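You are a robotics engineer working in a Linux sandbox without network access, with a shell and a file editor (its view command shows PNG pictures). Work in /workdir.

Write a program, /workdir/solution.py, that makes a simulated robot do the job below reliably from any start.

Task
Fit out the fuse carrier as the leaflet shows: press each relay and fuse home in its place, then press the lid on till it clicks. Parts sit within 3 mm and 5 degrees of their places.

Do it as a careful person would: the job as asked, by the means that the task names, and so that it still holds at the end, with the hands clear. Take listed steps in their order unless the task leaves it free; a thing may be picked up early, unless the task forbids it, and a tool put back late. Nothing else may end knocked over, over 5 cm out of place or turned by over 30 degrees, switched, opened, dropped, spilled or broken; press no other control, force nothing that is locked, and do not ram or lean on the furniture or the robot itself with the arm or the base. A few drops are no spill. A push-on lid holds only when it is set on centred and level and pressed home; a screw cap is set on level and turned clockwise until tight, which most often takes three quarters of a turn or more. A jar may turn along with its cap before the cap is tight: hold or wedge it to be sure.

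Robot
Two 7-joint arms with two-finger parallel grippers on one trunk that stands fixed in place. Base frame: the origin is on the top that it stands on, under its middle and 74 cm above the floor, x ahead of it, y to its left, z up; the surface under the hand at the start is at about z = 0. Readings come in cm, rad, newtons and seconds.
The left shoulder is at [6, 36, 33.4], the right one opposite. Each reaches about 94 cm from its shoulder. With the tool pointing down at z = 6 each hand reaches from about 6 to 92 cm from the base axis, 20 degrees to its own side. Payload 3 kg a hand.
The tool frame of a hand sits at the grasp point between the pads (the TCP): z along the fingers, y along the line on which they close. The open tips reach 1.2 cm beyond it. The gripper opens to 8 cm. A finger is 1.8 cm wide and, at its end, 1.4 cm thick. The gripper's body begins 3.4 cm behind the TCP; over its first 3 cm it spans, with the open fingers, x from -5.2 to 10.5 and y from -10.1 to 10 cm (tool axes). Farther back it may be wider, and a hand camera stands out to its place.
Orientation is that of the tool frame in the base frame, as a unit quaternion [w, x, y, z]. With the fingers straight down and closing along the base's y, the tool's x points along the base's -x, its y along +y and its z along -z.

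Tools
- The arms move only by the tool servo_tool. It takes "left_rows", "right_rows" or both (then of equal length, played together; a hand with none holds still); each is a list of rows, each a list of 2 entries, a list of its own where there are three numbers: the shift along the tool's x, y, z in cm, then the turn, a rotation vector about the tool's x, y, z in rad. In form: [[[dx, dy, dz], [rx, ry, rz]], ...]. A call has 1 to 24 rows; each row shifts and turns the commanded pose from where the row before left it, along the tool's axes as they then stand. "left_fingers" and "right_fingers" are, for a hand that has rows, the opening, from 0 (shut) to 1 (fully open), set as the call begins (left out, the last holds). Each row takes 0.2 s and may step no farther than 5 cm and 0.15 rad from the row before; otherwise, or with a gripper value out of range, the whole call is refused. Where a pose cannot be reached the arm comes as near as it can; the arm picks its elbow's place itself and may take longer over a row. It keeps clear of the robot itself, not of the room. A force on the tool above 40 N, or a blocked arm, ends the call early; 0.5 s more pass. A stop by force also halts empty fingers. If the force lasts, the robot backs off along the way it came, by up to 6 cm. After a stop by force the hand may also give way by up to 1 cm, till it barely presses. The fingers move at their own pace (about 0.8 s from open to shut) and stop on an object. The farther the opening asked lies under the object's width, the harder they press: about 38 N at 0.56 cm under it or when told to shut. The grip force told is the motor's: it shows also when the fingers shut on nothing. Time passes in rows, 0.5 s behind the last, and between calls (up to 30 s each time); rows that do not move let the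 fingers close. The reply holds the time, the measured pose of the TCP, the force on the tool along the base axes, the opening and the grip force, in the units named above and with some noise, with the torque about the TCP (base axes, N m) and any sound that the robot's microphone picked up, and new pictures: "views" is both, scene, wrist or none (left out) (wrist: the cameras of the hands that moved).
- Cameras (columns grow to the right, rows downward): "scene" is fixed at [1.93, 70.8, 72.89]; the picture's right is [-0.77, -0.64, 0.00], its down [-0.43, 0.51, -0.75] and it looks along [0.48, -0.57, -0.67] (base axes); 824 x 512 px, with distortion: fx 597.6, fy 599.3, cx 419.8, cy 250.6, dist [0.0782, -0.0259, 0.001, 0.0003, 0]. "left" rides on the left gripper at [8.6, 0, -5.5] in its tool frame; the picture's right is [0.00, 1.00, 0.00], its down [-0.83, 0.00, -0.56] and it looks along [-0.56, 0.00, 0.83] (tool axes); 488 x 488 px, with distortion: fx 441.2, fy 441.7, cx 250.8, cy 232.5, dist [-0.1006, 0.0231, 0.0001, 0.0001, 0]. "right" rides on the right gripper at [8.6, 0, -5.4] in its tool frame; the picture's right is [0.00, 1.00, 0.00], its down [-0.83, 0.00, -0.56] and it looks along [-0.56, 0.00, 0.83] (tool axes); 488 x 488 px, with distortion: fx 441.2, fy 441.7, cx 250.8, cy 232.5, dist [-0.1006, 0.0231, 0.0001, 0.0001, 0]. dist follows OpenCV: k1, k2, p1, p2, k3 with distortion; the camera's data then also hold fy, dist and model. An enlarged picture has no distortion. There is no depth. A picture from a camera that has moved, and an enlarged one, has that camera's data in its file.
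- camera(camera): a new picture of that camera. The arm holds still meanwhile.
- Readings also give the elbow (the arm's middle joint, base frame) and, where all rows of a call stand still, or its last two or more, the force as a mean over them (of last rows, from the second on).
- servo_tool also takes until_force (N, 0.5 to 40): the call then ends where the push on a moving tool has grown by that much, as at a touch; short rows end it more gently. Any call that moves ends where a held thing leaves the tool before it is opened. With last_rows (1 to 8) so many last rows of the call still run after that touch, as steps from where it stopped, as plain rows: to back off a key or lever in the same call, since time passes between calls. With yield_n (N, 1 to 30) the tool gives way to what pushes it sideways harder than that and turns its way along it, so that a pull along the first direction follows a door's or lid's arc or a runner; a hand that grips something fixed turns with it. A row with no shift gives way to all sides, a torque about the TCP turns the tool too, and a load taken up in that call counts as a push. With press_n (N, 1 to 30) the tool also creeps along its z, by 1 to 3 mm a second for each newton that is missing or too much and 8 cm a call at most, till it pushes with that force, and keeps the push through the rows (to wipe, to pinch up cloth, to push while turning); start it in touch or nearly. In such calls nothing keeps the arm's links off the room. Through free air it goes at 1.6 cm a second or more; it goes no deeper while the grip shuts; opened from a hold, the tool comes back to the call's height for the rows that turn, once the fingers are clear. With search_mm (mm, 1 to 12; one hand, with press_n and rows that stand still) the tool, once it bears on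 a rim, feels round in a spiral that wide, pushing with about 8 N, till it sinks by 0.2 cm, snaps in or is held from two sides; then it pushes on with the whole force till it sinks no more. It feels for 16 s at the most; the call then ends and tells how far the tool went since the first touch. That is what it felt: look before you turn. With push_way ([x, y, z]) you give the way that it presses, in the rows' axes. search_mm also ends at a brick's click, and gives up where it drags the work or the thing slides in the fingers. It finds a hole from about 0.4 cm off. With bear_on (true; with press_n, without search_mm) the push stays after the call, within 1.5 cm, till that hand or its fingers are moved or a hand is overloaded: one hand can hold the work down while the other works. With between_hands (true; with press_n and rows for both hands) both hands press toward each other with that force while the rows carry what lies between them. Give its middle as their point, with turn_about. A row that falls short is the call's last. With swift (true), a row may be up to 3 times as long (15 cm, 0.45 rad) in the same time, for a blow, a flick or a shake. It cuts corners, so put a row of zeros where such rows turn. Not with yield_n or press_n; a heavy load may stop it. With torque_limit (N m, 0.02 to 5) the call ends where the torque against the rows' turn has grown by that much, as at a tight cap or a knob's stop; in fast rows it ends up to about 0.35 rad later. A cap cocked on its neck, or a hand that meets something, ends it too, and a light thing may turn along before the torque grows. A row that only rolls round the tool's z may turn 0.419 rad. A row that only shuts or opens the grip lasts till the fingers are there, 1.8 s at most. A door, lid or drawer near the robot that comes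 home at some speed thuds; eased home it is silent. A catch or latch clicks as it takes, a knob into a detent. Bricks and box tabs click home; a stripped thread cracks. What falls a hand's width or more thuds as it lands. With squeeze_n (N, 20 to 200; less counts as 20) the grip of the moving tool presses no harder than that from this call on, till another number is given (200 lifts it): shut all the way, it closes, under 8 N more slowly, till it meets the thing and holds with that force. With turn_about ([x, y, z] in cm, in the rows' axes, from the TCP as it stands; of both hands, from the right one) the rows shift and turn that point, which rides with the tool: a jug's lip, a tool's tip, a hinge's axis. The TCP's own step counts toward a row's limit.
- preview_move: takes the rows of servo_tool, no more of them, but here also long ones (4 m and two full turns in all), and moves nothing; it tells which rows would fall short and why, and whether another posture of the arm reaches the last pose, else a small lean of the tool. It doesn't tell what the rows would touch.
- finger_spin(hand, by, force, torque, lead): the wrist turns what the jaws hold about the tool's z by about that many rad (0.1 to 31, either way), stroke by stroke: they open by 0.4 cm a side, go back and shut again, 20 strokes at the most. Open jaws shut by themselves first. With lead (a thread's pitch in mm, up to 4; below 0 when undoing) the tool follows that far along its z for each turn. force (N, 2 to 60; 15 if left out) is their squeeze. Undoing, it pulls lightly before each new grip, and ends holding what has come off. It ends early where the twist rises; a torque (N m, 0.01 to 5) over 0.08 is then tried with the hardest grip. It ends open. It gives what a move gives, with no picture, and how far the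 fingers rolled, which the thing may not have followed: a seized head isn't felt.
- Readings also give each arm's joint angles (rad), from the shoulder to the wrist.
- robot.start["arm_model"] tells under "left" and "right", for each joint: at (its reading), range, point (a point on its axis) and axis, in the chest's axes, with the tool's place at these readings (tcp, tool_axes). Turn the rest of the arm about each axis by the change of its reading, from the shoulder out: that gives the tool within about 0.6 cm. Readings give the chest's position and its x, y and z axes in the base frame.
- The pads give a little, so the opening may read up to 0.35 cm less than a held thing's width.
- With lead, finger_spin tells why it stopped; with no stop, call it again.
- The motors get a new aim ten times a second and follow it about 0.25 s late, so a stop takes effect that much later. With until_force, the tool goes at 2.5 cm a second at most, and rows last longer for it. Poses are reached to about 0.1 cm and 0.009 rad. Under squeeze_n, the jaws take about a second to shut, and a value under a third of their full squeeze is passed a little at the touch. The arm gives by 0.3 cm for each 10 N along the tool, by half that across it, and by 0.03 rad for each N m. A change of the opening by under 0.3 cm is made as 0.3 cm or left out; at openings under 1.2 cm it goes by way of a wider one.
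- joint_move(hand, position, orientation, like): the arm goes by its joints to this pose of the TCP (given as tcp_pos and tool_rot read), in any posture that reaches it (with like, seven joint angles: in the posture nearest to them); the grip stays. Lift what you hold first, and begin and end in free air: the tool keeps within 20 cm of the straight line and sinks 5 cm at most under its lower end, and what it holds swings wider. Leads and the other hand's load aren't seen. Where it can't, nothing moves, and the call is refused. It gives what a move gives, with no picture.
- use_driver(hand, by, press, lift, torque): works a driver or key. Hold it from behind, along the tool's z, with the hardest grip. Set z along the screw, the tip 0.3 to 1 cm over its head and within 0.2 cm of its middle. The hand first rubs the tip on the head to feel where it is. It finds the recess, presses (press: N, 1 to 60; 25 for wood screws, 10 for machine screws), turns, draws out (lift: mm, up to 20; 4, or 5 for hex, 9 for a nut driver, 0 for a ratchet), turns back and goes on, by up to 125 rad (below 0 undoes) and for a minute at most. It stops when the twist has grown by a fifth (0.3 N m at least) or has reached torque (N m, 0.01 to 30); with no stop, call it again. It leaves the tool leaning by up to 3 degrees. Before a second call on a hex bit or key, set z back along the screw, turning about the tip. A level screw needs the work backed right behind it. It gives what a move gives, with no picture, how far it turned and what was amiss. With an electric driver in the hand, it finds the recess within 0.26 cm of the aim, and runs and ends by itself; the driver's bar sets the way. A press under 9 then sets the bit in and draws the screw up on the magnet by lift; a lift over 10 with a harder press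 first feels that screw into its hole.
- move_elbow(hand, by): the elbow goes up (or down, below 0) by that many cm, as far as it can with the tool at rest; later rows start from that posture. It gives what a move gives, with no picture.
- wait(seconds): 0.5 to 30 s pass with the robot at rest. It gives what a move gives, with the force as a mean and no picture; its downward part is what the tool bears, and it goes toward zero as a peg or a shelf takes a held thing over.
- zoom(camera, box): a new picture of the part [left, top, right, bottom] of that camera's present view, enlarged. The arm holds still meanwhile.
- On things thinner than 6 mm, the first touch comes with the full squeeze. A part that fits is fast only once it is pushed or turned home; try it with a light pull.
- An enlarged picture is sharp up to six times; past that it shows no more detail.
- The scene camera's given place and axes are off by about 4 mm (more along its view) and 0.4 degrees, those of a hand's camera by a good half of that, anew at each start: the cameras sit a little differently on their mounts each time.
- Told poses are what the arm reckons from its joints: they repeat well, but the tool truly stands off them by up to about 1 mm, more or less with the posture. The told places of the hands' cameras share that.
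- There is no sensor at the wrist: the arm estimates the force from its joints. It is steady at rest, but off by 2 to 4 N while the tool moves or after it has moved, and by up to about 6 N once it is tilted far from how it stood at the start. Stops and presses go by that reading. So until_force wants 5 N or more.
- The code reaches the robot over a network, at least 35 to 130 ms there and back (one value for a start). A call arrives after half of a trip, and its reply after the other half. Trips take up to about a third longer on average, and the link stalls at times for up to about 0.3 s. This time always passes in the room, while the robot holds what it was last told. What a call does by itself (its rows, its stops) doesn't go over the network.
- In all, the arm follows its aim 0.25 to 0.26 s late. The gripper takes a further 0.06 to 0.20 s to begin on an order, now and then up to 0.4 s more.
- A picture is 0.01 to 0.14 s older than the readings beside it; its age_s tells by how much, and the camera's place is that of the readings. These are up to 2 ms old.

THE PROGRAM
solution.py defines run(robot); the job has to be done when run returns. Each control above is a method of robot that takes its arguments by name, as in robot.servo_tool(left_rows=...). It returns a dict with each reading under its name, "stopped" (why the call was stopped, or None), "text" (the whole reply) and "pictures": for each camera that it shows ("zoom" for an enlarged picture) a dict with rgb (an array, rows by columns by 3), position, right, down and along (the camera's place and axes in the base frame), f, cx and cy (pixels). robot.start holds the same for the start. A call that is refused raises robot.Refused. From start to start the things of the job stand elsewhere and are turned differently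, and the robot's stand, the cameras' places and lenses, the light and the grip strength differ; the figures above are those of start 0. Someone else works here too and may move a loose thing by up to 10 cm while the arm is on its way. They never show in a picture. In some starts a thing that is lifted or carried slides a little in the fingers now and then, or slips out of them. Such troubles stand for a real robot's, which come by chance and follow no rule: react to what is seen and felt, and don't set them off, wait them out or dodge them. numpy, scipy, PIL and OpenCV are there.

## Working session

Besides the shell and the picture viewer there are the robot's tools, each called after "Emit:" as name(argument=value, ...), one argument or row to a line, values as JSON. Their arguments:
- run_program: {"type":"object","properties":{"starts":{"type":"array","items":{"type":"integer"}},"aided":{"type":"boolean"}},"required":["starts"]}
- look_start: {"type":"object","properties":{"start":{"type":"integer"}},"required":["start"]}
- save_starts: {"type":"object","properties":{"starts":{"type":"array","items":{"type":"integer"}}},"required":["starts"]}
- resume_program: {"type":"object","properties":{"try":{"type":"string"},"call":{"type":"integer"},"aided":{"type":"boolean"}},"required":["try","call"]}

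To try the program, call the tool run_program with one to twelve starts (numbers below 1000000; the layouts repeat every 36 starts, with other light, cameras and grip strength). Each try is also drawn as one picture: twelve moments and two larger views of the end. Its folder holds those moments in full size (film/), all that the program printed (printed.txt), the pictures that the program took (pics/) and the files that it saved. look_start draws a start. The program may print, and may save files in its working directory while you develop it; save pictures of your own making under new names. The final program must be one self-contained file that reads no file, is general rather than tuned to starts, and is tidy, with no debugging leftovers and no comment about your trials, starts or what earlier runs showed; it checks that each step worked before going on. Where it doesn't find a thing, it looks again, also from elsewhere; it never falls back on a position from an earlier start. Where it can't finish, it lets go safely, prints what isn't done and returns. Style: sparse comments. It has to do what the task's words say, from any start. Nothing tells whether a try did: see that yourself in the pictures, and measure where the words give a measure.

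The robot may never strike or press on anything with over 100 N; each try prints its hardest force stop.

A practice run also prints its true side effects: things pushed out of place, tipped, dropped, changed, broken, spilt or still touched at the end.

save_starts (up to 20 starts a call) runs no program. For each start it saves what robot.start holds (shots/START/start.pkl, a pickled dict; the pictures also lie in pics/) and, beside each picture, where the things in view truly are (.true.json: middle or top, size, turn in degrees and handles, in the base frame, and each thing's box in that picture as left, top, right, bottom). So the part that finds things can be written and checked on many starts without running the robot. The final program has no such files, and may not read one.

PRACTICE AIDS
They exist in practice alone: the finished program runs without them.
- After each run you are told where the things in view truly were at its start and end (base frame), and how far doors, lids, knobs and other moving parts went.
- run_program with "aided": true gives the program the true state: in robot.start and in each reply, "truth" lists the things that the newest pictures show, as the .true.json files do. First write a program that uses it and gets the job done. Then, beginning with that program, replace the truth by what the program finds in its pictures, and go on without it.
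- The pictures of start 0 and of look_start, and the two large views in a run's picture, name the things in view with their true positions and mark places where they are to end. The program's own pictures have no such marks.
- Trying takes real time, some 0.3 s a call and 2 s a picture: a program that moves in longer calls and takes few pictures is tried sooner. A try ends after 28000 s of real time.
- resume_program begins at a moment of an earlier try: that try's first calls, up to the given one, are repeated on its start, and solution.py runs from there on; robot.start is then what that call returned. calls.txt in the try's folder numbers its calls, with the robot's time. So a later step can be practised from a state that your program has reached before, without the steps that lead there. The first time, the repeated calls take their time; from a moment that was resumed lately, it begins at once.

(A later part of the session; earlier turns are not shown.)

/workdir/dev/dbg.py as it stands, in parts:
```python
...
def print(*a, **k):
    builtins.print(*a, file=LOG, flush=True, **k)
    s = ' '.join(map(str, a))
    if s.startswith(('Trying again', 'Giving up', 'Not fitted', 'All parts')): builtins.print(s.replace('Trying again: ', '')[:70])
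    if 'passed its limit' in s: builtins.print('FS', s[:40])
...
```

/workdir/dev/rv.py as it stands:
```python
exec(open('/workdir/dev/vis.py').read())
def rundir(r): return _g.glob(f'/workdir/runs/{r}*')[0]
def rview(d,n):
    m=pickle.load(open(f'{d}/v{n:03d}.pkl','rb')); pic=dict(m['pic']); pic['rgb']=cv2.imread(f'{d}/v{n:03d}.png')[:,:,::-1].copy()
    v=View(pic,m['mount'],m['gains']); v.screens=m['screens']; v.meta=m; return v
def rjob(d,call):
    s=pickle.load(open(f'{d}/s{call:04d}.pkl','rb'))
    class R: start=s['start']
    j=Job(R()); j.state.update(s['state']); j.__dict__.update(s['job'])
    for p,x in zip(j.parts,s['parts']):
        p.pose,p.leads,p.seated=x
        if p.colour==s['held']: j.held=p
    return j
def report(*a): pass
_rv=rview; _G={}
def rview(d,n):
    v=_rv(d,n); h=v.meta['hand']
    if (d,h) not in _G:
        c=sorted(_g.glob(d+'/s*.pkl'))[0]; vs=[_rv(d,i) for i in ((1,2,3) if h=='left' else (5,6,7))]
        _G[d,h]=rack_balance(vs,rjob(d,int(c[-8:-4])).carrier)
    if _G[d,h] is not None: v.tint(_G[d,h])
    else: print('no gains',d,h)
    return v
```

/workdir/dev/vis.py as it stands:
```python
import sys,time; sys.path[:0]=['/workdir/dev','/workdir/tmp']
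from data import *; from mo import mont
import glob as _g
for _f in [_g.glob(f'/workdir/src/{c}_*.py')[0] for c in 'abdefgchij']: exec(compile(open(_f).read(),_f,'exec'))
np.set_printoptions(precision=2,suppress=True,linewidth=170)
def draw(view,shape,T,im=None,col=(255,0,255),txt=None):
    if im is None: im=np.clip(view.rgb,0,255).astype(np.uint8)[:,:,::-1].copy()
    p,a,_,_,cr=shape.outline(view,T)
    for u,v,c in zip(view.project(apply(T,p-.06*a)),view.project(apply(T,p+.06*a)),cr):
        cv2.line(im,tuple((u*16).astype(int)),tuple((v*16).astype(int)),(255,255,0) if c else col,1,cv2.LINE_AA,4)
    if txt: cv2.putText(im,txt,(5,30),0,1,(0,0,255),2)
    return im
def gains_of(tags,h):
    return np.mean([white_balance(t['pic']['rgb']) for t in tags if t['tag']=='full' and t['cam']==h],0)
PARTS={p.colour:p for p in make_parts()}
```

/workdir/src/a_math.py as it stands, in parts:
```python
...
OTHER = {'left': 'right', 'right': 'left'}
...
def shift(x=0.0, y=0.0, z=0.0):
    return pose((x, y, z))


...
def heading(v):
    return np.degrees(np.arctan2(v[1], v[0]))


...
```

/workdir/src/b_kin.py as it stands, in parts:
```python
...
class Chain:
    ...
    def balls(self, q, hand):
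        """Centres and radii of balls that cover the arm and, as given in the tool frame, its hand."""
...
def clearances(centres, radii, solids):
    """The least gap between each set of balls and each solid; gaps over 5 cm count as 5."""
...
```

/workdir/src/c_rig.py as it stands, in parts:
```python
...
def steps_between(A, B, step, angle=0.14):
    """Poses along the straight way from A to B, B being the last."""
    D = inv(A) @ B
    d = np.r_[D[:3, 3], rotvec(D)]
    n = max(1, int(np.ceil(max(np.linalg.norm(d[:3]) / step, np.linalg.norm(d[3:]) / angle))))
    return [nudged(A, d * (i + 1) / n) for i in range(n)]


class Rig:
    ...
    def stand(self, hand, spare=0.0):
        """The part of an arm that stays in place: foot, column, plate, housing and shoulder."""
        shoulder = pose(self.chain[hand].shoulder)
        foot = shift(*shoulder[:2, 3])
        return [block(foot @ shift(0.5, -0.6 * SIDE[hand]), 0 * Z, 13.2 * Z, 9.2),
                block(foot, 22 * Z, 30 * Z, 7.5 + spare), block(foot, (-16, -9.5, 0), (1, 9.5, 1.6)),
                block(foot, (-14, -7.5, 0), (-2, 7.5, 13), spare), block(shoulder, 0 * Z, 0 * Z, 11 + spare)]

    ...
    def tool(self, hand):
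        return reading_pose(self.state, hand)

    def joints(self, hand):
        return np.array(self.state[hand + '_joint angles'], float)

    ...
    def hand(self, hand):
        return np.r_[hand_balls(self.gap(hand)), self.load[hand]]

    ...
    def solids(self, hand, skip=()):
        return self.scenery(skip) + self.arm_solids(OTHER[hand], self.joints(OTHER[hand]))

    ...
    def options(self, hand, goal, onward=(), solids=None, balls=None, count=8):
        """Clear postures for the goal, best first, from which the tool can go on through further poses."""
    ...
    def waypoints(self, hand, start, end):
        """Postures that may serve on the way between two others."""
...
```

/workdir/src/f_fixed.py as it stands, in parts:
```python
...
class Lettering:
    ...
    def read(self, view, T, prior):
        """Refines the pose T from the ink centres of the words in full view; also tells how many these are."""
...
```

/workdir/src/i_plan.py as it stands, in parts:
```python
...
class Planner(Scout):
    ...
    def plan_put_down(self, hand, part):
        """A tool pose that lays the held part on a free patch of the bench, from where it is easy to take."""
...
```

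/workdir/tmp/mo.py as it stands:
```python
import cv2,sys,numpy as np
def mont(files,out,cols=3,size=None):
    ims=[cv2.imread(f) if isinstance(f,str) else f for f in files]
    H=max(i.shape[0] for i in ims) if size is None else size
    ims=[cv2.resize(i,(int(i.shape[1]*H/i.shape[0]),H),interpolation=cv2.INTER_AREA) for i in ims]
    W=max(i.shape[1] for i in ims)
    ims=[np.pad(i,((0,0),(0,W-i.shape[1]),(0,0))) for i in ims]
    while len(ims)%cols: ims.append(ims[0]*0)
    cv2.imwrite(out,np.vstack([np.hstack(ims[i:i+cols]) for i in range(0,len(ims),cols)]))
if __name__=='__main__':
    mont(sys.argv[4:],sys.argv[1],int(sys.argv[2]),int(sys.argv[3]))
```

Emit:
run_program(
  starts=[17,23,24,25,26,28,29,30,31,32,33,35],
  aided=true,
)

```text
start 17: the program ran to its end; ended at 716 s after 570 calls; force stops 0; side effects: none; picture: runs/031_start17/film.png
truly, at the start (base frame, cm): green fan relay middle [12.0, 9.5, 1.4], turned -41.0 degrees; yellow fuel relay middle [35.6, 16.7, 1.4], turned -29.0 degrees; grey horn relay middle [14.3, 22.8, 1.4], turned 20.0 degrees; red maxi fuse middle [38.4, -4.2, 0.6], turned -158.0 degrees; blue maxi fuse middle [19.6, 11.6, 0.4], turned -141.0 degrees; fuse carrier lid middle [35.8, -19.4, 3.1], turned -171.0 degrees; leaflet middle [56.6, 16.3, 13.3], turned -103.0 degrees
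truly, at the end (base frame, cm): fuse carrier lid middle [30.0, 3.0, 6.2], turned -90.0 degrees; drive gear middle [25.0, -101.0, 3.7], turned -77.0 degrees
All parts are home and the lid has clicked shut.

start 23: the program ran to its end; ended at 864 s after 667 calls; force stops 0; side effects: none; picture: runs/031_start23/film.png
truly, at the start (base frame, cm): green fan relay middle [9.3, 8.0, 1.4], turned -153.0 degrees; yellow fuel relay middle [16.3, 2.1, 1.4], turned -64.0 degrees; grey horn relay middle [20.3, 28.9, 1.4], turned -7.0 degrees; red maxi fuse middle [35.9, -17.1, 1.3], turned -2.0 degrees; blue maxi fuse middle [12.3, -10.4, 0.4], turned 167.0 degrees; orange maxi fuse middle [22.6, -5.9, 0.5], turned -87.0 degrees; fuse carrier lid middle [46.7, -36.5, 3.1], turned 140.0 degrees; leaflet middle [53.8, 4.0, 13.3], turned -83.0 degrees
truly, at the end (base frame, cm): fuse carrier lid middle [30.0, -7.0, 6.2], turned 90.0 degrees
the yellow FUEL relay has slipped out
the fingers met something on the way to the yellow FUEL relay
the green FAN relay has slipped out
the fingers met something on the way to the orange 40 A fuse
the fingers met something on the way to the orange 40 A fuse
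the fingers met something on the way to the orange 40 A fuse
All parts are home and the lid has clicked shut.

start 24: the program ran to its end; ended at 682 s after 544 calls; force stops 2, the hardest at 52 N; side effects: none; picture: runs/031_start24/film.png
truly, at the start (base frame, cm): green fan relay middle [11.2, 14.3, 1.4], turned -141.0 degrees; yellow fuel relay middle [45.2, 9.5, 1.4], turned -1.0 degrees; grey horn relay middle [36.9, -3.1, 1.4], turned 174.0 degrees; red maxi fuse middle [37.8, -34.8, 0.4], turned 180.0 degrees; blue maxi fuse middle [37.8, -12.8, 0.7], turned 4.0 degrees; orange maxi fuse middle [22.7, -21.9, 0.8], turned -170.0 degrees; fuse carrier lid middle [44.3, -51.4, 3.1], turned 154.0 degrees; leaflet middle [54.6, -16.6, 13.3], turned -97.0 degrees
truly, at the end (base frame, cm): fuse carrier lid middle [30.0, -17.0, 6.2], turned -90.0 degrees
FS   [488] se l {'until': 14.0, 'press': 6.
FS   [675] se r {'until': 26.0} [30.04, -16
All parts are home and the lid has clicked shut.

start 25: the program ran to its end; ended at 617 s after 506 calls; force stops 0; side effects: none; picture: runs/031_start25/film.png
truly, at the start (base frame, cm): green fan relay middle [28.5, 19.9, 1.4], turned -56.0 degrees; yellow fuel relay middle [11.7, -0.9, 1.4], turned 153.0 degrees; grey horn relay middle [15.3, 6.3, 1.4], turned -172.0 degrees; red maxi fuse middle [27.6, -21.4, 0.4], turned 57.0 degrees; blue maxi fuse middle [22.4, -16.8, 0.9], turned -95.0 degrees; orange maxi fuse middle [33.5, -44.9, 0.4], turned -112.0 degrees; fuse carrier lid middle [44.5, -31.4, 3.1], turned 115.0 degrees; leaflet middle [46.7, 3.8, 13.3], turned -83.0 degrees
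truly, at the end (base frame, cm): fuse carrier lid middle [25.0, -7.0, 6.2], turned 90.0 degrees
the green FAN relay has slipped out
the right arm has no posture for that place
All parts are home and the lid has clicked shut.

start 26: the program ran to its end; ended at 709 s after 540 calls; force stops 0; side effects: none; picture: runs/031_start26/film.png
truly, at the start (base frame, cm): green fan relay middle [29.3, 50.3, 1.4], turned -154.0 degrees; yellow fuel relay middle [11.4, 7.2, 1.4], turned 109.0 degrees; grey horn relay middle [16.6, 16.7, 1.4], turned -86.0 degrees; blue maxi fuse middle [15.6, -19.5, 0.4], turned 162.0 degrees; fuse carrier lid middle [47.0, -14.7, 3.1], turned 110.0 degrees; leaflet middle [47.3, 27.0, 13.3], turned -87.0 degrees
truly, at the end (base frame, cm): fuse carrier lid middle [30.0, 13.0, 6.2], turned 90.0 degrees; drive gear middle [25.0, -91.0, 3.7], turned -77.0 degrees; idler gear middle [25.0, -98.5, 3.2], turned -77.0 degrees
the right arm has no posture for that place
All parts are home and the lid has clicked shut.

start 28: the program ran to its end; ended at 650 s after 503 calls; force stops 0; side effects: none; picture: runs/031_start28/film.png
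truly, at the start (base frame, cm): green fan relay middle [37.8, 20.6, 1.4], turned -44.0 degrees; yellow fuel relay middle [17.5, 17.9, 1.4], turned -1.0 degrees; grey horn relay middle [10.3, 20.5, 1.4], turned -91.0 degrees; red maxi fuse middle [27.1, -37.7, 0.4], turned -166.0 degrees; blue maxi fuse middle [17.5, -1.9, 0.4], turned 178.0 degrees; orange maxi fuse middle [8.1, -16.2, 0.4], turned -9.0 degrees; fuse carrier lid middle [39.2, -20.8, 3.1], turned -106.0 degrees; leaflet middle [56.2, 15.3, 13.3], turned -102.0 degrees
truly, at the end (base frame, cm): fuse carrier lid middle [30.0, 3.0, 6.2], turned -90.0 degrees; drive gear middle [25.0, -101.0, 3.7], turned -77.0 degrees
the left arm could not travel: the left arm did not arrive (stopped (l
the green FAN relay has slipped out
All parts are home and the lid has clicked shut.

start 29: the program ran to its end; ended at 674 s after 527 calls; force stops 1, the hardest at 44 N; side effects: none; picture: runs/031_start29/film.png
truly, at the start (base frame, cm): green fan relay middle [34.8, 28.5, 1.4], turned -145.0 degrees; grey horn relay middle [37.2, 19.0, 1.4], turned 165.0 degrees; red maxi fuse middle [11.6, -4.8, 0.4], turned -112.0 degrees; blue maxi fuse middle [11.6, -15.4, 0.4], turned -178.0 degrees; orange maxi fuse middle [22.7, 5.3, 0.8], turned -23.0 degrees; fuse carrier lid middle [41.0, -20.2, 3.1], turned 17.0 degrees; leaflet middle [54.3, 13.4, 13.3], turned -99.0 degrees
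truly, at the end (base frame, cm): fuse carrier lid middle [30.0, 3.0, 6.2], turned 90.0 degrees; drive gear middle [25.0, -101.0, 3.7], turned -77.0 degrees
FS   [215] se l {'until': 26.0} [32.36, 7.6
All parts are home and the lid has clicked shut.

start 30: the program ran to its end; ended at 823 s after 639 calls; force stops 0; side effects: none; picture: runs/031_start30/film.png
truly, at the start (base frame, cm): green fan relay middle [28.3, 14.1, 1.4], turned 66.0 degrees; yellow fuel relay middle [7.5, 15.8, 1.4], turned -47.0 degrees; grey horn relay middle [10.7, 22.3, 1.4], turned 30.0 degrees; blue maxi fuse middle [11.0, -17.8, 0.4], turned 142.0 degrees; orange maxi fuse middle [11.2, -5.6, 0.4], turned -1.0 degrees; fuse carrier lid middle [41.9, -22.9, 3.1], turned 7.0 degrees; leaflet middle [50.8, 12.4, 13.3], turned -77.0 degrees
truly, at the end (base frame, cm): fuse carrier lid middle [25.0, -2.0, 6.2], turned -90.0 degrees
the left hand did not close squarely on the blue 60 A fuse
the right arm could not travel: no clear way
All parts are home and the lid has clicked shut.

start 31: the program ran to its end; ended at 954 s after 736 calls; force stops 0; side effects: none; picture: runs/031_start31/film.png
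truly, at the start (base frame, cm): green fan relay middle [18.1, 4.8, 1.4], turned -63.0 degrees; yellow fuel relay middle [10.7, 15.9, 1.4], turned -82.0 degrees; grey horn relay middle [16.5, 11.0, 1.4], turned -110.0 degrees; red maxi fuse middle [37.0, -38.5, 0.4], turned -62.0 degrees; blue maxi fuse middle [22.0, -10.6, 0.6], turned 46.0 degrees; orange maxi fuse middle [42.6, -5.6, 0.4], turned -113.0 degrees; fuse carrier lid middle [48.0, -36.4, 3.1], turned 80.0 degrees; leaflet middle [56.1, -0.3, 13.3], turned -87.0 degrees
truly, at the end (base frame, cm): fuse carrier lid middle [30.0, -7.0, 6.2], turned 90.0 degrees
the fingers met something on the way to the red 50 A fuse
the fingers met something on the way to the red 50 A fuse
the fingers met something on the way to the red 50 A fuse
the fingers met something on the way to the red 50 A fuse
the fingers met something on the way to the red 50 A fuse
the fingers met something on the way to the red 50 A fuse
the fingers met something on the way to the red 50 A fuse
All parts are home and the lid has clicked shut.

start 32: the program ran to its end; ended at 659 s after 502 calls; force stops 0; side effects: none; picture: runs/031_start32/film.png
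truly, at the start (base frame, cm): green fan relay middle [22.7, 23.9, 1.8], turned 178.0 degrees; yellow fuel relay middle [31.9, 1.9, 1.8], turned -90.0 degrees; grey horn relay middle [38.1, 12.7, 1.6], turned 0.0 degrees; red maxi fuse middle [17.4, 5.3, 0.4], turned -20.0 degrees; blue maxi fuse middle [30.5, -4.5, 0.4], turned -173.0 degrees; orange maxi fuse middle [15.9, -16.6, 0.4], turned -168.0 degrees; fuse carrier lid middle [35.5, -18.5, 3.1], turned 66.0 degrees; leaflet middle [53.2, 22.9, 13.3], turned -86.0 degrees
truly, at the end (base frame, cm): fuse carrier lid middle [30.0, 13.0, 6.2], turned 90.0 degrees; drive gear middle [25.0, -91.0, 3.7], turned -77.0 degrees; idler gear middle [25.0, -98.5, 3.2], turned -77.0 degrees; pump cover middle [35.5, -99.5, 2.3], turned -90.0 degrees
the yellow FUEL relay is not where it was
All parts are home and the lid has clicked shut.

start 33: the program ran to its end; ended at 181 s after 102 calls; force stops 0; side effects: fc relay fuel is still touched; picture: runs/031_start33/film.png
truly, at the start (base frame, cm): green fan relay middle [30.7, 13.0, 1.4], turned 168.0 degrees; yellow fuel relay middle [3.9, 20.2, 1.4], turned -155.0 degrees; grey horn relay middle [10.2, 6.1, 1.4], turned -9.0 degrees; red maxi fuse middle [7.9, -16.6, 0.4], turned 85.0 degrees; blue maxi fuse middle [32.2, 8.1, 0.4], turned 51.0 degrees; orange maxi fuse middle [14.7, -9.3, 0.4], turned -156.0 degrees; fuse carrier lid middle [38.1, -34.7, 3.1], turned 126.0 degrees; leaflet middle [48.2, 5.4, 13.3], turned -92.0 degrees
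truly, at the end (base frame, cm): green fan relay middle [30.7, 13.0, 1.4], turned 168.0 degrees; yellow fuel relay middle [-2.3, 24.6, 6.7], turned 149.0 degrees; grey horn relay middle [10.2, 6.1, 1.4], turned -9.0 degrees; red maxi fuse middle [7.9, -16.6, 0.4], turned 85.0 degrees; blue maxi fuse middle [32.2, 8.1, 0.4], turned 51.0 degrees; orange maxi fuse middle [14.7, -9.3, 0.4], turned -156.0 degrees; fuse carrier lid middle [38.1, -34.7, 3.1], turned 126.0 degrees
the yellow FUEL relay has slipped out
the left arm could not travel: no clear way
the left arm could not travel: no clear way
the left arm could not travel: no clear way
the left arm could not travel: no clear way
the left arm could not travel: no clear way
the left arm could not travel: no clear way
the left arm could not travel: no clear way
the left arm could not travel: no clear way
the left arm could not travel: no clear way
the left arm could not travel: no clear way
Giving up: dev: spinning
Not fitted: yellow FUEL relay, green FAN relay, grey HORN relay, blue

start 35: the program ran to its end; ended at 656 s after 537 calls; force stops 0; side effects: none; picture: runs/031_start35/film.png
truly, at the start (base frame, cm): green fan relay middle [37.1, 30.9, 1.4], turned 68.0 degrees; yellow fuel relay middle [14.5, 21.9, 1.4], turned -80.0 degrees; grey horn relay middle [36.4, 40.8, 1.4], turned 75.0 degrees; red maxi fuse middle [39.4, -13.0, 0.4], turned 108.0 degrees; blue maxi fuse middle [12.3, -18.2, 0.4], turned -47.0 degrees; orange maxi fuse middle [42.6, -2.6, 0.4], turned -92.0 degrees; fuse carrier lid middle [37.3, -26.9, 3.1], turned -120.0 degrees; leaflet middle [54.4, 12.3, 13.3], turned -90.0 degrees
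truly, at the end (base frame, cm): fuse carrier lid middle [30.0, 3.0, 6.2], turned -90.0 degrees; drive gear middle [25.0, -101.0, 3.7], turned -77.0 degrees
All parts are home and the lid has clicked shut.
```

```bash
cd /workdir && sed -n '/== find yellow/,$p' runs/031_start33/log.txt | cut -c1-190 | head -75
```

```text
== find yellow FUEL relay
  [44] jo r  [32.78, -69.79, 34.29] F [2.3, -0.3, 1.5] g 0.0  
  [49] jo l  [13.94, 38.09, 48.15] F [1.5, 0.5, 0.3] g 0.0  
  [52] jo l  [-16.55, 11.43, 44.06] F [-0.4, 0.9, 0.7] g 0.0  
  [54] jo l  [1.38, 16.91, 20.78] F [-4.2, 1.2, 0.5] g 0.0  
   #9 examine yellow r0.99 [ 3.92 20.14  1.41] tilt 91 | err [ 0.02 -0.06  0.01] tilt 90
== pick_up yellow FUEL relay
   plan_pick 2.7s ('left', np.float64(7.6), array([ 3.27, 19.58,  2.72]), 44, np.float64(4.4))
  [60] se l {'f': 0.55} [1.36, 16.89, 20.8] F [-4.1, 1.3, 0.5] g 4.39  
  [62] jo l  [-12.35, 16.12, 19.08] F [-1.4, 1.6, 0.2] g 4.39  
  [63] jo l  [3.31, 19.58, 9.67] F [-6.7, 2.5, -1.3] g 4.39  
   #10 again yellow r0.91 [ 3.91 20.17  1.32] tilt 90 | err [ 0.01 -0.03 -0.08] tilt 90
   #10 again2 yellow r0.91 [ 3.92 20.17  1.36] tilt 90 | err [ 0.02 -0.03 -0.04] tilt 90
   plan_pick 2.5s ('left', np.float64(7.6), array([ 3.27, 19.62,  2.66]), 43, np.float64(4.4))
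  [67] se l {'f': 0.55} [3.21, 19.61, 9.69] F [-6.1, 1.4, -1.3] g 4.39  
  [70] se l {'until': 10.0} [3.31, 19.64, 2.65] F [-3.2, 1.0, -1.0] g 4.39  
  [72] se l {'f': 0.0} [3.3, 19.64, 2.7] F [-3.9, -0.4, 1.1] g 2.79  
  [73] se l  [3.19, 19.6, 9.6] F [-4.8, 0.6, -3.8] g 0.0 stopped in row 2 (left hand): the held thing left the tool; the commanded pose is now the  
-- call 49
Trying again: the yellow FUEL relay has slipped out
-- call 50
== find yellow FUEL relay
  [76] jo l  [-12.19, 20.34, 18.7] F [-3.5, 1.3, -1.8] g 0.0  
  [78] jo l  [1.74, 17.08, 20.7] F [-4.2, 2.1, 0.5] g 0.0  
   #12 examine yellow r0.82 [-1.47 25.39  1.39] tilt 91 | err [ 0.03 -0.01 -0.01] tilt 90
== pick_up yellow FUEL relay
   plan_pick 1.8s ('left', np.float64(10.0), array([-2.77, 23.44,  2.24]), 51, np.float64(4.4))
   plan_drag 6.8s ('left', np.float64(12.4), array([11.26, -6.5 ,  0.  ]), array([-0.25,  0.75, -0.61]))
  [89] se l {'f': 0.55} [1.72, 17.07, 20.69] F [-4.2, 2.1, 0.6] g 4.35  
  [92] jo l  [-17.24, 20.42, 19.32] F [-1.8, -0.1, 1.5] g 4.35  
  [93] jo l  [-2.8, 23.48, 9.25] F [-5.3, 1.5, -0.7] g 4.35  
   #13 again yellow r0.96 [-1.46 25.44  1.41] tilt 91 | err [0.04 0.04 0.01] tilt 90
   #13 again2 yellow r0.97 [-1.47 25.42  1.4 ] tilt 90 | err [0.03 0.02 0.  ] tilt 90
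   plan_pick 1.3s ('left', np.float64(9.3), array([-2.76, 23.47,  2.29]), 51, np.float64(4.4))
  [95] se l {'f': 0.55} [-2.75, 23.45, 9.25] F [-5.1, 2.0, -1.7] g 4.35  
  [99] se l {'until': 10.0} [-2.72, 23.41, 2.28] F [-5.1, 2.3, -0.6] g 4.35  
  [100] se l {'f': 0.0} [-2.76, 23.37, 2.35] F [-5.2, 1.8, 2.2] g 2.75  
  [101] se l  [-2.71, 23.44, 9.25] F [-5.1, 1.8, -3.5] g 2.69  
-- call 66
   #14 held yellow r0.37 [-1.85 25.28  7.14] tilt 90 | err [0.45 0.68 0.44] tilt 33 | slid [ 0.03 -1.23  0.32] [-0.22 -0.43  0.  ]
== put_down yellow FUEL relay
   plan_put_down 0.9s 
Trying again: the left arm could not travel: no clear way
-- call 70
   #15 held yellow r0.50 [-1.84 25.29  7.04] tilt 90 | err [0.46 0.69 0.34] tilt 33 | slid [ 0.01 -0.1  -0.01] [-0.24 -0.18 -0.01]
== put_down yellow FUEL relay
   plan_put_down 0.9s 
Trying again: the left arm could not travel: no clear way
-- call 74
   #16 held yellow r0.51 [-1.84 25.28  7.02] tilt 90 | err [0.46 0.68 0.32] tilt 33 | slid [ 0.01 -0.02  0.01] [-0.11 -0.08  0.03]
== put_down yellow FUEL relay
   plan_put_down 0.9s 
Trying again: the left arm could not travel: no clear way
-- call 78
   #17 held yellow r0.51 [-1.84 25.29  7.02] tilt 90 | err [0.46 0.69 0.32] tilt 33 | slid [-0.   -0.   -0.01] [-0.05  0.01 -0.02]
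== put_down yellow FUEL relay
   plan_put_down 1.0s 
Trying again: the left arm could not travel: no clear way
-- call 82
== put_down yellow FUEL relay
   plan_put_down 1.0s 
Trying again: the left arm could not travel: no clear way
-- call 84
== put_down yellow FUEL relay
   plan_put_down 1.1s 
Trying again: the left arm could not travel: no clear way
-- call 86
== put_down yellow FUEL relay
   plan_put_down 1.2s 
Trying again: the left arm could not travel: no clear way
-- call 88
== put_down yellow FUEL relay
   plan_put_down 1.2s 
Trying again: the left arm could not travel: no clear way
-- call 90
```

```bash
cd /workdir && for s in 31 23; do echo "=== $s"; grep -B5 'Trying again: the fingers met' runs/031_start$s/log.txt | grep -v '^--' | cut -c1-190; done; for s in 24 29; do grep -B3 -A1 'passed its limit' runs/031_start$s/log.txt | cut -c1-250; done
```

```text
=== 31
   #63 again red r1.10 [ 37.02 -38.52   0.35] tilt 89 | err [ 0.02 -0.02 -0.05] tilt 87
   #63 again2 red r1.10 [ 37.07 -38.49   0.4 ] tilt 89 | err [0.07 0.01 0.  ] tilt 87
   plan_pick 0.3s ('right', np.float64(2.9), array([ 36.71, -38.68,   1.56]), 16, np.float64(4.5))
  [456] se r {'f': 0.56} [38.46, -37.85, 8.54] F [-1.5, -0.7, 0.5] g 4.56  
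  [459] se r {'until': 10.0} [37.2, -38.48, 3.34] F [0.4, -1.5, 0.6] g 4.56 stopped in row 5 (right hand): the force on the tool changed by as much as was asked; the  
Trying again: the fingers met something on the way to the red 50 A fuse
   #66 again red r1.08 [ 37.   -38.52   0.34] tilt 89 | err [ 0.   -0.02 -0.06] tilt 87
   #66 again2 red r1.07 [ 37.06 -38.49   0.39] tilt 89 | err [ 0.06  0.01 -0.01] tilt 87
   plan_pick 0.5s ('right', np.float64(5.2), array([ 36.76, -38.64,   1.59]), 21, np.float64(4.5))
  [471] se r {'f': 0.56} [39.11, -37.53, 8.61] F [-0.6, 0.1, 0.0] g 4.56  
  [474] se r {'until': 10.0} [37.81, -38.08, 4.57] F [-0.7, -2.1, 0.5] g 4.56 stopped in row 4 (right hand): the force on the tool changed by as much as was asked; the  
Trying again: the fingers met something on the way to the red 50 A fuse
   #73 again red r1.12 [ 36.59 -34.14   0.38] tilt 89 | err [-0.11 -0.04 -0.02] tilt 87
   #73 again2 red r1.12 [ 36.63 -34.14   0.42] tilt 89 | err [-0.07 -0.04  0.02] tilt 87
   plan_pick 0.2s ('left', np.float64(2.3), array([ 36.23, -34.14,   1.58]), 16, np.float64(4.5))
  [525] se l {'f': 0.56} [38.26, -34.08, 8.58] F [-1.4, -0.2, -0.6] g 4.59  
  [528] se l {'until': 10.0} [36.82, -34.32, 3.39] F [-1.5, 1.3, 0.3] g 4.59 stopped in row 5 (left hand): the force on the tool changed by as much as was asked; the c 
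Trying again: the fingers met something on the way to the red 50 A fuse
   #76 again red r1.08 [ 36.69 -34.14   0.34] tilt 89 | err [-0.01 -0.04 -0.06] tilt 87
   #76 again2 red r1.08 [ 36.74 -34.14   0.4 ] tilt 89 | err [ 0.04 -0.04 -0.  ] tilt 87
   plan_pick 0.3s ('right', np.float64(2.5), array([ 36.34, -34.14,   1.55]), 16, np.float64(4.5))
  [549] se r {'f': 0.56} [38.27, -34.14, 8.49] F [-0.4, -0.7, 1.3] g 4.5  
  [552] se r {'until': 10.0} [36.84, -34.15, 3.27] F [-0.4, -0.4, 0.5] g 4.5 stopped in row 5 (right hand): the force on the tool changed by as much as was asked; the  
Trying again: the fingers met something on the way to the red 50 A fuse
   #79 again red r1.12 [ 36.61 -34.17   0.41] tilt 89 | err [-0.09 -0.07  0.01] tilt 87
   #79 again2 red r1.12 [ 36.64 -34.17   0.44] tilt 89 | err [-0.06 -0.07  0.04] tilt 87
   plan_pick 0.3s ('left', np.float64(4.8), array([ 36.24, -34.17,   1.6 ]), 16, np.float64(4.5))
  [577] se l {'f': 0.56} [38.24, -34.15, 8.68] F [-1.3, -0.4, -1.3] g 4.53  
  [581] se l {'until': 10.0} [36.84, -34.22, 3.12] F [0.2, -0.4, 0.2] g 4.53 stopped in row 5 (left hand): the force on the tool changed by as much as was asked; the c 
Trying again: the fingers met something on the way to the red 50 A fuse
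   #86 again red r1.10 [ 36.52 -37.37   0.36] tilt 89 | err [ 0.02 -0.07 -0.04] tilt 87
   #86 again2 red r1.10 [ 36.57 -37.4    0.41] tilt 89 | err [ 0.07 -0.1   0.01] tilt 87
   plan_pick 0.3s ('right', np.float64(3.1), array([ 36.22, -37.2 ,   1.56]), 16, np.float64(4.5))
  [629] se r {'f': 0.56} [37.92, -38.2, 8.66] F [-0.5, -0.8, -0.5] g 4.53  
  [633] se r {'until': 10.0} [36.52, -37.41, 2.32] F [-0.7, -1.1, 3.2] g 4.53 stopped in row 5 (right hand): the force on the tool changed by as much as was asked; the  
Trying again: the fingers met something on the way to the red 50 A fuse
   #93 again red r1.12 [ 36.2  -31.54   0.35] tilt 89 | err [-0.   -0.04 -0.05] tilt 87
   #93 again2 red r1.11 [ 36.22 -31.59   0.4 ] tilt 89 | err [ 0.02 -0.09  0.  ] tilt 87
   plan_pick 0.3s ('right', np.float64(2.5), array([ 36.02, -31.24,   1.55]), 16, np.float64(4.5))
  [692] se r {'f': 0.56} [37.04, -32.95, 8.55] F [-0.6, -0.5, 1.1] g 4.5  
  [696] se r {'until': 10.0} [36.16, -31.38, 2.3] F [-0.5, 0.4, 0.5] g 4.5 stopped in row 5 (right hand): the force on the tool changed by as much as was asked; the  
Trying again: the fingers met something on the way to the red 50 A fuse
=== 23
   #24 again yellow r0.70 [ 38.71 -28.52   1.29] tilt 89 | err [ 0.01  0.08 -0.11] tilt 90
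   #24 again2 yellow r0.69 [ 38.69 -28.55   1.32] tilt 90 | err [-0.01  0.05 -0.08] tilt 90
   plan_pick 0.6s ('right', np.float64(1.4), array([ 38.75, -28.45,   1.86]), 15, np.float64(4.4))
  [121] se r {'f': 0.55} [38.85, -28.47, 8.83] F [0.2, -0.7, 0.3] g 4.35  head pan, tilt: [-0.017, 1.107]
  [125] se r {'until': 10.0} [38.81, -28.53, 3.13] F [-0.3, -1.3, -0.1] g 4.35 stopped in row 5 (right hand): the force on the tool changed by as much as was asked; the  head pan, tilt: [-0.
Trying again: the fingers met something on the way to the yellow FUEL relay
   #91 again orange r1.04 [ 36.58 -28.18   0.35] tilt 88 | err [-0.02  0.02 -0.05] tilt 87
   #91 again2 orange r1.02 [ 36.64 -28.21   0.41] tilt 89 | err [ 0.04 -0.01  0.01] tilt 87
   plan_pick 0.3s ('right', np.float64(2.4), array([ 36.29, -28.01,   1.56]), 16, np.float64(4.5))
  [643] se r {'f': 0.56} [37.94, -29.04, 8.58] F [-0.2, -1.9, 0.8] g 4.52  head pan, tilt: [-0.017, 1.107]
  [647] se r {'until': 10.0} [36.54, -28.14, 2.21] F [1.4, -1.4, 1.4] g 4.52 stopped in row 5 (right hand): the force on the tool changed by as much as was asked; the  head pan, tilt: [-0.01
Trying again: the fingers met something on the way to the orange 40 A fuse
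   #94 again orange r1.10 [ 36.55 -28.19   0.37] tilt 89 | err [-0.05  0.01 -0.03] tilt 87
   #94 again2 orange r1.10 [ 36.59 -28.21   0.41] tilt 89 | err [-0.01 -0.01  0.01] tilt 87
   plan_pick 0.5s ('left', np.float64(2.5), array([ 36.24, -28.01,   1.56]), 16, np.float64(4.5))
  [671] se l {'f': 0.56} [37.95, -28.93, 8.61] F [-2.0, -1.0, 0.6] g 4.55  head pan, tilt: [-0.017, 1.107]
  [675] se l {'until': 10.0} [36.37, -28.24, 2.28] F [-1.8, -0.7, 3.2] g 4.55 stopped in row 5 (left hand): the force on the tool changed by as much as was asked; the c head pan, tilt: [-0.0
Trying again: the fingers met something on the way to the orange 40 A fuse
   #101 again orange r0.93 [ 36.39 -31.5    0.34] tilt 88 | err [-0.01  0.   -0.06] tilt 87
   #101 again2 orange r0.92 [ 36.42 -31.55   0.41] tilt 89 | err [ 0.02 -0.05  0.01] tilt 87
   plan_pick 0.3s ('right', np.float64(2.5), array([ 36.22, -31.2 ,   1.56]), 16, np.float64(4.5))
  [724] se r {'f': 0.56} [37.19, -32.93, 8.51] F [0.8, -3.1, 1.0] g 4.52  head pan, tilt: [-0.017, 1.107]
  [728] se r {'until': 10.0} [36.32, -31.41, 2.13] F [0.7, -0.5, 4.3] g 4.52 stopped in row 5 (right hand): the force on the tool changed by as much as was asked; the  head pan, tilt: [-0.01
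Trying again: the fingers met something on the way to the orange 40 A fuse
== drag orange 40 A fuse
  [485] se l {'until': 10.0} [21.94, -21.45, 3.12] F [0.4, 1.7, 0.8] g 0.0  
  [487] se l {'press': 6.8} [21.96, -21.51, 2.6] F [-1.3, 1.7, 6.2] g 0.0  
  [488] se l {'until': 14.0, 'press': 6.8} [21.34, -21.09, 2.58] F [1.2, 1.3, 0.5] g 0.0 stopped in row 5 (left hand): the force on the tool passed its limit at 40 N (the readings 
  [489] se l  [21.34, -21.0, 9.55] F [0.6, 0.4, -1.7] g 0.0  
--
  [670] se r {'until': 10.0} [29.98, -17.13, 10.5] F [-1.3, -2.3, -0.7] g 1.15  
  [670] se r  [30.02, -17.06, 10.56] F [-0.8, -1.6, -0.5] g 1.15  
  [674] se r {'press': 7.5} [30.01, -16.98, 9.16] F [-0.3, 3.8, -3.3] g 1.15  
  [675] se r {'until': 26.0} [30.04, -16.93, 8.96] F [0.0, 1.9, -4.5] g 1.15 stopped in row 6 (right hand): the force on the tool passed its limit at 52 N (the reading heard: snap
  [676] se r {'f': 0.38} [30.02, -16.93, 9.05] F [0.0, -1.1, -1.8] g 3.05  
  [208] se l  [32.33, 7.53, 10.86] F [0.1, 0.4, -0.4] g 2.73  
  [209] se l  [32.45, 7.61, 7.91] F [0.2, 1.1, -0.2] g 2.73  
  [212] se l {'press': 7.8} [32.39, 7.6, 7.05] F [-3.7, 1.3, 7.8] g 2.73  
  [215] se l {'until': 26.0} [32.36, 7.61, 6.49] F [0.5, 1.1, 1.5] g 2.73 stopped in row 13 (left hand): the force on the tool passed its limit at 44 N (the reading heard: snap
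  [216] se l {'f': 0.39} [32.36, 7.61, 6.48] F [0.5, 1.0, 0.3] g 3.13  
```

```bash
cd /workdir && export OMP_NUM_THREADS=1 && cat > tmp/l3.py <<'E'
exec(open('/workdir/dev/rv.py').read())
np.set_printoptions(precision=2,suppress=True,linewidth=160)
for d in sorted(_g.glob('/workdir/runs/031_*')+_g.glob('/workdir/runs/029_*')):
    cs=sorted(int(c[-8:-4]) for c in _g.glob(d+'/s0*.pkl'))
    o=[]
    for c in cs:
        j=rjob(d,c); s=None if j.lid is None else (tuple(j.lid[:2,3].round(0).tolist()),round(heading(j.lid[:3,0])))
        if not o or o[-1][1]!=s: o.append((c,s))
    print(d[-11:],len(j.things['leaflet']),o[:5])
E
python tmp/l3.py; cat src/f_fixed.py | sed -n '1,84p;106,148p'
```

```text
029_start12 3 [(30, ((37.0, -20.0), 88)), (480, ((30.0, 3.0), -180))]
029_start15 3 [(30, ((42.0, -21.0), -90)), (507, ((42.0, -20.0), -90)), (524, ((30.0, 3.0), 0))]
029_start16 3 [(30, ((40.0, -15.0), -137)), (503, ((30.0, 13.0), -180))]
029_start17 3 [(31, ((36.0, -19.0), 99))]
029_start18 3 [(29, ((43.0, -33.0), 36)), (483, ((30.0, -7.0), 0))]
029_start19 3 [(31, ((37.0, -27.0), 137)), (518, ((37.0, -27.0), 136)), (536, ((30.0, 3.0), 180))]
029_start20 3 [(29, ((33.0, -36.0), 102)), (551, ((25.0, -2.0), 180))]
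029_start21 3 [(30, ((44.0, -23.0), 14)), (504, ((25.0, -2.0), 0))]
029_start22 3 [(30, ((40.0, -43.0), -7)), (477, ((30.0, -7.0), 0))]
029_start27 3 [(29, ((42.0, -30.0), 80)), (513, ((43.0, -30.0), 80)), (534, ((25.0, -2.0), -180))]
029_start34 3 [(29, ((31.0, -44.0), 37)), (646, ((32.0, -44.0), 37)), (665, ((25.0, -7.0), 180))]
/029_start7 3 [(29, ((36.0, -44.0), 51)), (698, ((36.0, -44.0), 52)), (783, ((20.0, -12.0), -180))]
031_start17 3 [(31, ((36.0, -19.0), -81)), (559, ((30.0, 3.0), 0))]
031_start23 3 [(30, None), (645, ((48.0, -37.0), -131)), (660, ((30.0, -7.0), 180))]
031_start24 3 [(29, ((44.0, -52.0), 64)), (523, ((44.0, -51.0), 64)), (539, ((30.0, -17.0), 180))]
031_start25 3 [(29, ((44.0, -31.0), 25)), (486, ((45.0, -32.0), 25)), (502, ((25.0, -7.0), 0))]
031_start26 3 [(31, ((47.0, -15.0), 20)), (533, ((30.0, 13.0), 0))]
031_start28 3 [(31, ((39.0, -21.0), 164)), (489, ((30.0, 3.0), -180))]
031_start29 3 [(31, ((41.0, -20.0), -73)), (521, ((30.0, 3.0), 0))]
031_start30 3 [(30, ((42.0, -23.0), 98)), (629, ((25.0, -2.0), 0))]
031_start31 3 [(31, None), (540, ((49.0, -37.0), 169)), (730, ((30.0, -7.0), 180))]
031_start32 3 [(30, ((35.0, -19.0), -23)), (479, ((35.0, -19.0), -24)), (497, ((30.0, 13.0), 0))]
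031_start33 3 [(30, ((38.0, -35.0), 36))]
031_start35 3 [(31, ((37.0, -27.0), -30)), (530, ((30.0, 3.0), 0))]

# ---------------------------------------------------------------- carrier, lid and leaflet

class Lettering:
    """White words on a dark top: (ink centre x, ink centre y, box centre y, length, ink area) each."""

    def __init__(self, words, letter, half):
        self.words, self.letter, self.half = np.array(words), letter, half

    @staticmethod
    def rectified(view, T, half, pitch, blur=0.0):
        a, b = (np.arange(-round(h / pitch), round(h / pitch) + 1) * pitch for h in half)
        points = apply(T, np.stack(np.meshgrid(a, b, [0], indexing='ij'), -1)[:, :, 0])
        key = 'ink', round(blur * view.scale(T[:3, 3]), 1)
        if key not in view.maps:
            view.maps[key] = cv2.GaussianBlur(view.rgb.min(2), (0, 0), max(key[1], 0.1))
        return view.sample(view.maps[key], view.project(points)), points, a, b

    def template(self, pitch):
        a, b = (np.arange(-round(h / pitch), round(h / pitch) + 1) * pitch for h in self.half)
        return sum(np.outer(ramp(np.abs(a - x) - self.letter / 2, pitch, -pitch), ramp(np.abs(b - y) - length / 2, pitch, -pitch))
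                   for x, _, y, length, _ in self.words).astype(np.float32)

    def match(self, view, T, reach, pitch, yaws):
        """The best correlation of the words within reach of T, and the pose that gives it."""
        best, template = (-1.0, T), self.template(pitch)
        for yaw in yaws:
            turned = T @ turn(Z, yaw)
            image, points, _, _ = self.rectified(view, turned, np.add(self.half, reach), pitch, 0.5 * pitch)
            valid = cv2.resize(view.shows(points[1::3, 1::3] + 0.1 * Z).astype(np.float32), image.shape[::-1]) > 0.5
            if valid.sum() < 50:
                continue
            image = np.where(valid, image, np.percentile(image[valid], 25)) + 6 * (np.indices(valid.shape).sum(0) % 2)
            fit = cv2.matchTemplate(image.astype(np.float32), template, cv2.TM_CCOEFF_NORMED)
            offset = (np.array(np.unravel_index(fit.argmax(), fit.shape)) - np.array(fit.shape) // 2) * pitch
            if fit.max() > best[0]:
                best = fit.max(), turned @ shift(*offset)
        return best

    def search(self, views, z):
        """The pose of a level top at height z that shows in one of the views, or None."""
        found = [(*self.match(view, pose(view.at_height(view.size / 2, z)), 26, 0.25, range(0, 360, 6)), view) for view in views]
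        for fit, T, view in sorted(found, key=lambda f: -f[0])[:3]:
            T = self.match(view, T, 0.6, 0.1, np.arange(-4, 4.1))[1]
            T, count = self.read(view, T, near(T, (1, 1, 0.05), (0.1, 0.1, 5)))
            if fit > 0.45 and count >= 5:
                return T
        return None

    def read(self, view, T, prior):
        """Refines the pose T from the ink centres of the words in full view; also tells how many these are."""
        count = 0
        for _ in range(4):
            model, seen = [], []
            for x, y, middle, length, area in self.words:
                half = self.letter / 2 + 0.3, length / 2 + 0.16
                image, points, a, b = self.rectified(view, T @ shift(x, middle), half, 0.03)
                if not view.shows(points[::4, ::8] + 0.1 * Z).all():
                    continue
                dark, bright = np.percentile(image, (15, 95))
                ink = ramp(image, dark + 0.15 * (bright - dark), bright)
                if bright > 1.35 * dark and 0.6 < ink.sum() * 0.03 ** 2 / area < 1.7 and ink[[0, -1]].mean() < 0.12:
                    model.append((x, y, 0))
                    seen.append(view.project(apply(T, (x + ink.sum(1) @ a / ink.sum(), middle + ink.sum(0) @ b / ink.sum(), 0))))
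            count = len(model)
            if not count:
                break
            sigma = 0.012 * view.scale(T[:3, 3]) + 0.05
            fit = least_squares(lambda d: np.r_[(view.project(apply(nudged(T, d), model)) - seen).ravel() / sigma, prior(nudged(T, d))],
                                np.zeros(6), loss='soft_l1', f_scale=2.0, x_scale=[1, 1, 1, 0.1, 0.1, 0.1])
            T = nudged(T, fit.x)
        return T, count


CARRIER_TOP = 4.4
CARRIER_WORDS = Lettering([(-4.07, -4.53, -4.56, 1.55, 0.47), (-4.07, 0.10, 0.04, 1.55, 0.5), (-4.07, 4.695, 4.64, 1.55, 0.5),
                           (0.335, -4.605, -4.57, 2.02, 0.7), (0.335, 0.07, 0.02, 1.98, 0.63), (0.335, 4.607, 4.63, 1.5, 0.53)],
                          0.56, (5.0, 7.3))
LID_TOP, LID_HANDLE, LID_SKIRT = 4.4, 1.8, 1.3
LID_WORDS = Lettering([(s * 3.23, s * y, s * middle, length, area) for s in (1, -1) for y, middle, length, area in
                       ((-3.05, -3.07, 3.0, 1.25), (-0.3, -0.33, 1.96, 0.82), (2.68, 2.75, 3.58, 1.39))], 0.68, (5.0, 7.3))
LEAFLET_LEAN = turn(Y, 29.5)



def bench_solid(T):
    """The space over the bench's top, from the carrier's frame."""
    return block(flat(0, T[1, 3]), (-6.5, -64.5, -1), (T[0, 3] + 41.5, 64.5, 20))


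def wall_solids(T):
    """The wall behind the bench, from the carrier's frame."""
    return [block(T, (42, -200, -10), (200, 200, 200))]


def lid_solids(T):
    """The lid, whose frame is the middle of its top, and its handle."""
    return [block(T, (-5.5, -7.9, -LID_TOP), (5.5, 7.9, 0)), block(T, (-0.6, -2.9, 0), (0.6, 2.9, LID_HANDLE))]


def leaflet_solids(T):
    """The leaflet, whose frame is the middle of its front edge: front sheet, foot and back."""
    return [block(T @ LEAFLET_LEAN, (0.1, -21, 0), (2.5, 21, 30.5), 0.3), block(T, (0, -21, 0), (19.3, 21, 0.1), 0.2),
            block(T, (14, -21, 0), (19.3, 21, 26.5))]


def find_leaflet(views):
    """The pose of the leaflet, from the paper inside and the bench outside the edges of its front sheet, or None."""
    def rate(guesses, inset):
        along, up = np.linspace(-19, 19, 20), np.linspace(2, 16, 8)
        rim = [np.r_[np.c_[0 * along, along, 0 * along + d], np.c_[0 * up, 0 * up + 21 - d, up], np.c_[0 * up, 0 * up + d - 21, up]]
               for d in (inset, -inset)]
        points = apply(LEAFLET_LEAN, np.concatenate(rim)) @ about('z', guesses[:, 2]).swapaxes(1, 2) + guesses[:, None] * [1, 1, 0]
        total = 0
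        for view in views:
            pixels = view.project(points)
            paper = view.sample(view.likeness('paper') - 0.7 * view.likeness('wood'), pixels).reshape(len(guesses), 2, -1)
            total += ((paper[:, 0] - paper[:, 1]) * view.inside(pixels).reshape(paper.shape).all(1)).sum(1)
        return total

    best = np.array([45.0, 0, 0])
    for span, steps, inset in (((21, 40, 0.75), (22, 21, 21), 1.6), ((2, 6, 0.08), (9, 17, 9), 0.7), ((0.6, 1.2, 0.03), (9, 9, 9), 0.3)):
        guesses = best + np.array(list(itertools.product(*(np.linspace(-s, s, n) for s, n in zip(span, steps)))))
        scores = rate(guesses, inset)
        best = guesses[scores > scores.max() - 0.3].mean(0) if inset < 1 else guesses[scores.argmax()]
    return flat(*best[:2], np.degrees(best[2])) if scores.max() > 20 else None
```

```bash
cd /workdir && python tmp/mo.py tmp/m.png 4 400 runs/031_start23/v00[567].png runs/031_start33/v011.png runs/031_start31/v00[567].png runs/031_start33/r016_held.jpg; cat > tmp/l4.py <<'E'
exec(open('/workdir/dev/rv.py').read())
np.set_printoptions(precision=2,suppress=True,linewidth=160)
j=rjob('/workdir/runs/031_start33',82); h=j.holder; part=j.held
goal=j.plan_put_down(h,part); above=shift(z=7)@goal; print(goal)
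ch=j.chain[h]; S=j.solids(h); balls=j.hand(h)
names=['table']+['post']*3+['standL']*5+['standR']*5+[n for n,s in j.things.items() for _ in s]
names+=['other']*(len(S)-len(names)); S2=S+j.stand(OTHER[h],1.5); names+=['standO']*5+['clutter']
def gaps(q):
    c,r=ch.balls(q,balls); return np.c_[clearances(c,r,S2),(c[...,2]-r).min(1)-j.clutter]
st=j.joints(h); print(st,j.tool(h))
opts=list(j.options(h,above,steps_between(above,goal,3),S)); print(opts)
end=opts[0][0]
N=j.waypoints(h,st,end); G=gaps(N); ok=G.min(1)>2.5; print(len(N),ok.sum())
for tag,e in (('start',st),('end',end)):
    print(tag,[(i,names[i],round(float(gaps(e)[0][i]),2)) for i in np.argsort(gaps(e)[0])[:3]])
    for n in N[np.argsort(np.abs(N-e).max(1))][:12]:
        g=gaps(np.linspace(e,n,30)); print('  ',ch.tool(n)[0,:3,3],np.abs(n-e).max().round(2),g[-1].min().round(1),[(names[i],round(float(g.min(0)[i]),2)) for i in np.argsort(g.min(0))[:2]])
E
OMP_NUM_THREADS=1 python tmp/l4.py
```

```text
[[-0.31 -0.87 -0.38 39.7 ]
 [-0.55  0.49 -0.68 42.19]
 [ 0.77 -0.   -0.63  3.64]
 [ 0.    0.    0.    1.  ]]
[ 1.59  0.03  0.5   2.89  0.06  1.1  -0.09] [[ 0.38  0.86  0.33 -2.72]
 [ 0.51 -0.5   0.7  23.42]
 [ 0.77 -0.1  -0.63  9.22]
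 [ 0.    0.    0.    1.  ]]
[(array([ 0.26,  0.36, -0.67,  2.4 ,  0.68,  1.37,  0.12]), np.float64(0.6215107808405751)), (array([-0.28,  0.28, -0.14,  2.42,  0.54,  1.28,  0.24]), np.float64(0.7063153769362918)), (array([-0.87,  0.3 ,  0.43,  2.43,  0.4 ,  1.21,  0.36]), np.float64(0.9497059571932513)), (array([ 0.78,  0.76, -1.2 ,  2.36,  0.96,  1.69, -0.12]), np.float64(1.018121041474764)), (array([-1.4 ,  0.46,  0.93,  2.45,  0.16,  1.14,  0.56]), np.float64(1.298747811298764)), (array([ 0.93,  1.3 , -1.42,  2.31,  1.22,  2.13, -0.32]), np.float64(1.3921008694389894)), (array([-1.78,  0.94,  1.24,  2.44, -0.36,  1.19,  1.  ]), np.float64(1.659339624460343)), (array([ 1.33, -1.04, -1.88,  2.43, -0.45,  1.23,  1.08]), np.float64(1.7165791992126156))]
88 45
start [(np.int64(61), 'clutter', 0.18), (np.int64(7), 'standL', 0.8), (np.int64(4), 'standL', 1.67)]
   [-8.74 23.42 13.21] 0.17 0.8 [('clutter', 0.18), ('standL', 0.8)]
   [-2.74 23.42 13.21] 0.18 0.8 [('clutter', 0.18), ('standL', 0.8)]
   [-5.16 19.94 13.45] 0.19 -0.4 [('post', -0.39), ('clutter', 0.18)]
   [ 0.91 20.81 13.2 ] 0.22 -1.7 [('post', -1.7), ('clutter', 0.18)]
   [-2.74 23.42 15.21] 0.27 0.8 [('clutter', 0.18), ('standL', 0.8)]
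   [ 5.77 17.34 18.51] 0.33 -6.1 [('post', -6.12), ('clutter', 0.18)]
   [-2.74 23.42 18.21] 0.36 1.7 [('clutter', 0.18), ('standL', 0.8)]
   [-7.38 13.65 18.1 ] 0.38 -6.7 [('post', -6.68), ('clutter', 0.18)]
   [-8.38 15.29 19.11] 0.4 -5.0 [('post', -5.04), ('clutter', 0.18)]
   [ 6.34  3.42 22.72] 0.42 -2.5 [('post', -6.46), ('clutter', 0.18)]
   [13.06 12.12 26.49] 0.52 -2.4 [('post', -6.43), ('clutter', 0.18)]
   [-4.73 19.24 13.02] 0.55 -0.9 [('post', -0.93), ('clutter', 0.18)]
end [(np.int64(61), 'clutter', 1.75), (np.int64(0), 'table', 5.0), (np.int64(2), 'post', 5.0)]
   [41.97 46.24 14.44] 0.12 5.0 [('clutter', 1.75), ('standL', 5.0)]
   [43.87 42.95 14.89] 0.13 5.0 [('clutter', 1.75), ('standL', 5.0)]
   [39.7  42.19 16.64] 0.2 5.0 [('clutter', 1.75), ('standL', 5.0)]
   [38.65 37.61 14.37] 0.2 5.0 [('clutter', 1.75), ('standL', 5.0)]
   [38.54 33.19 12.88] 0.31 -0.5 [('leaflet', -0.47), ('clutter', 1.75)]
   [45.   51.64 19.51] 0.33 5.0 [('clutter', 1.75), ('standL', 5.0)]
   [49.44 43.97 20.54] 0.34 2.8 [('clutter', 1.75), ('wall', 2.83)]
   [39.7  42.19 24.64] 0.42 5.0 [('clutter', 1.75), ('standL', 5.0)]
   [43.98 21.96 15.14] 0.43 -2.7 [('leaflet', -2.8), ('leaflet', -2.22)]
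   [37.24 31.5  19.35] 0.52 4.0 [('clutter', 1.75), ('leaflet', 4.02)]
   [39.7  42.19 32.64] 0.53 5.0 [('clutter', 1.75), ('standL', 5.0)]
   [39.7  42.19 36.64] 0.6 5.0 [('clutter', 1.75), ('standL', 5.0)]
```

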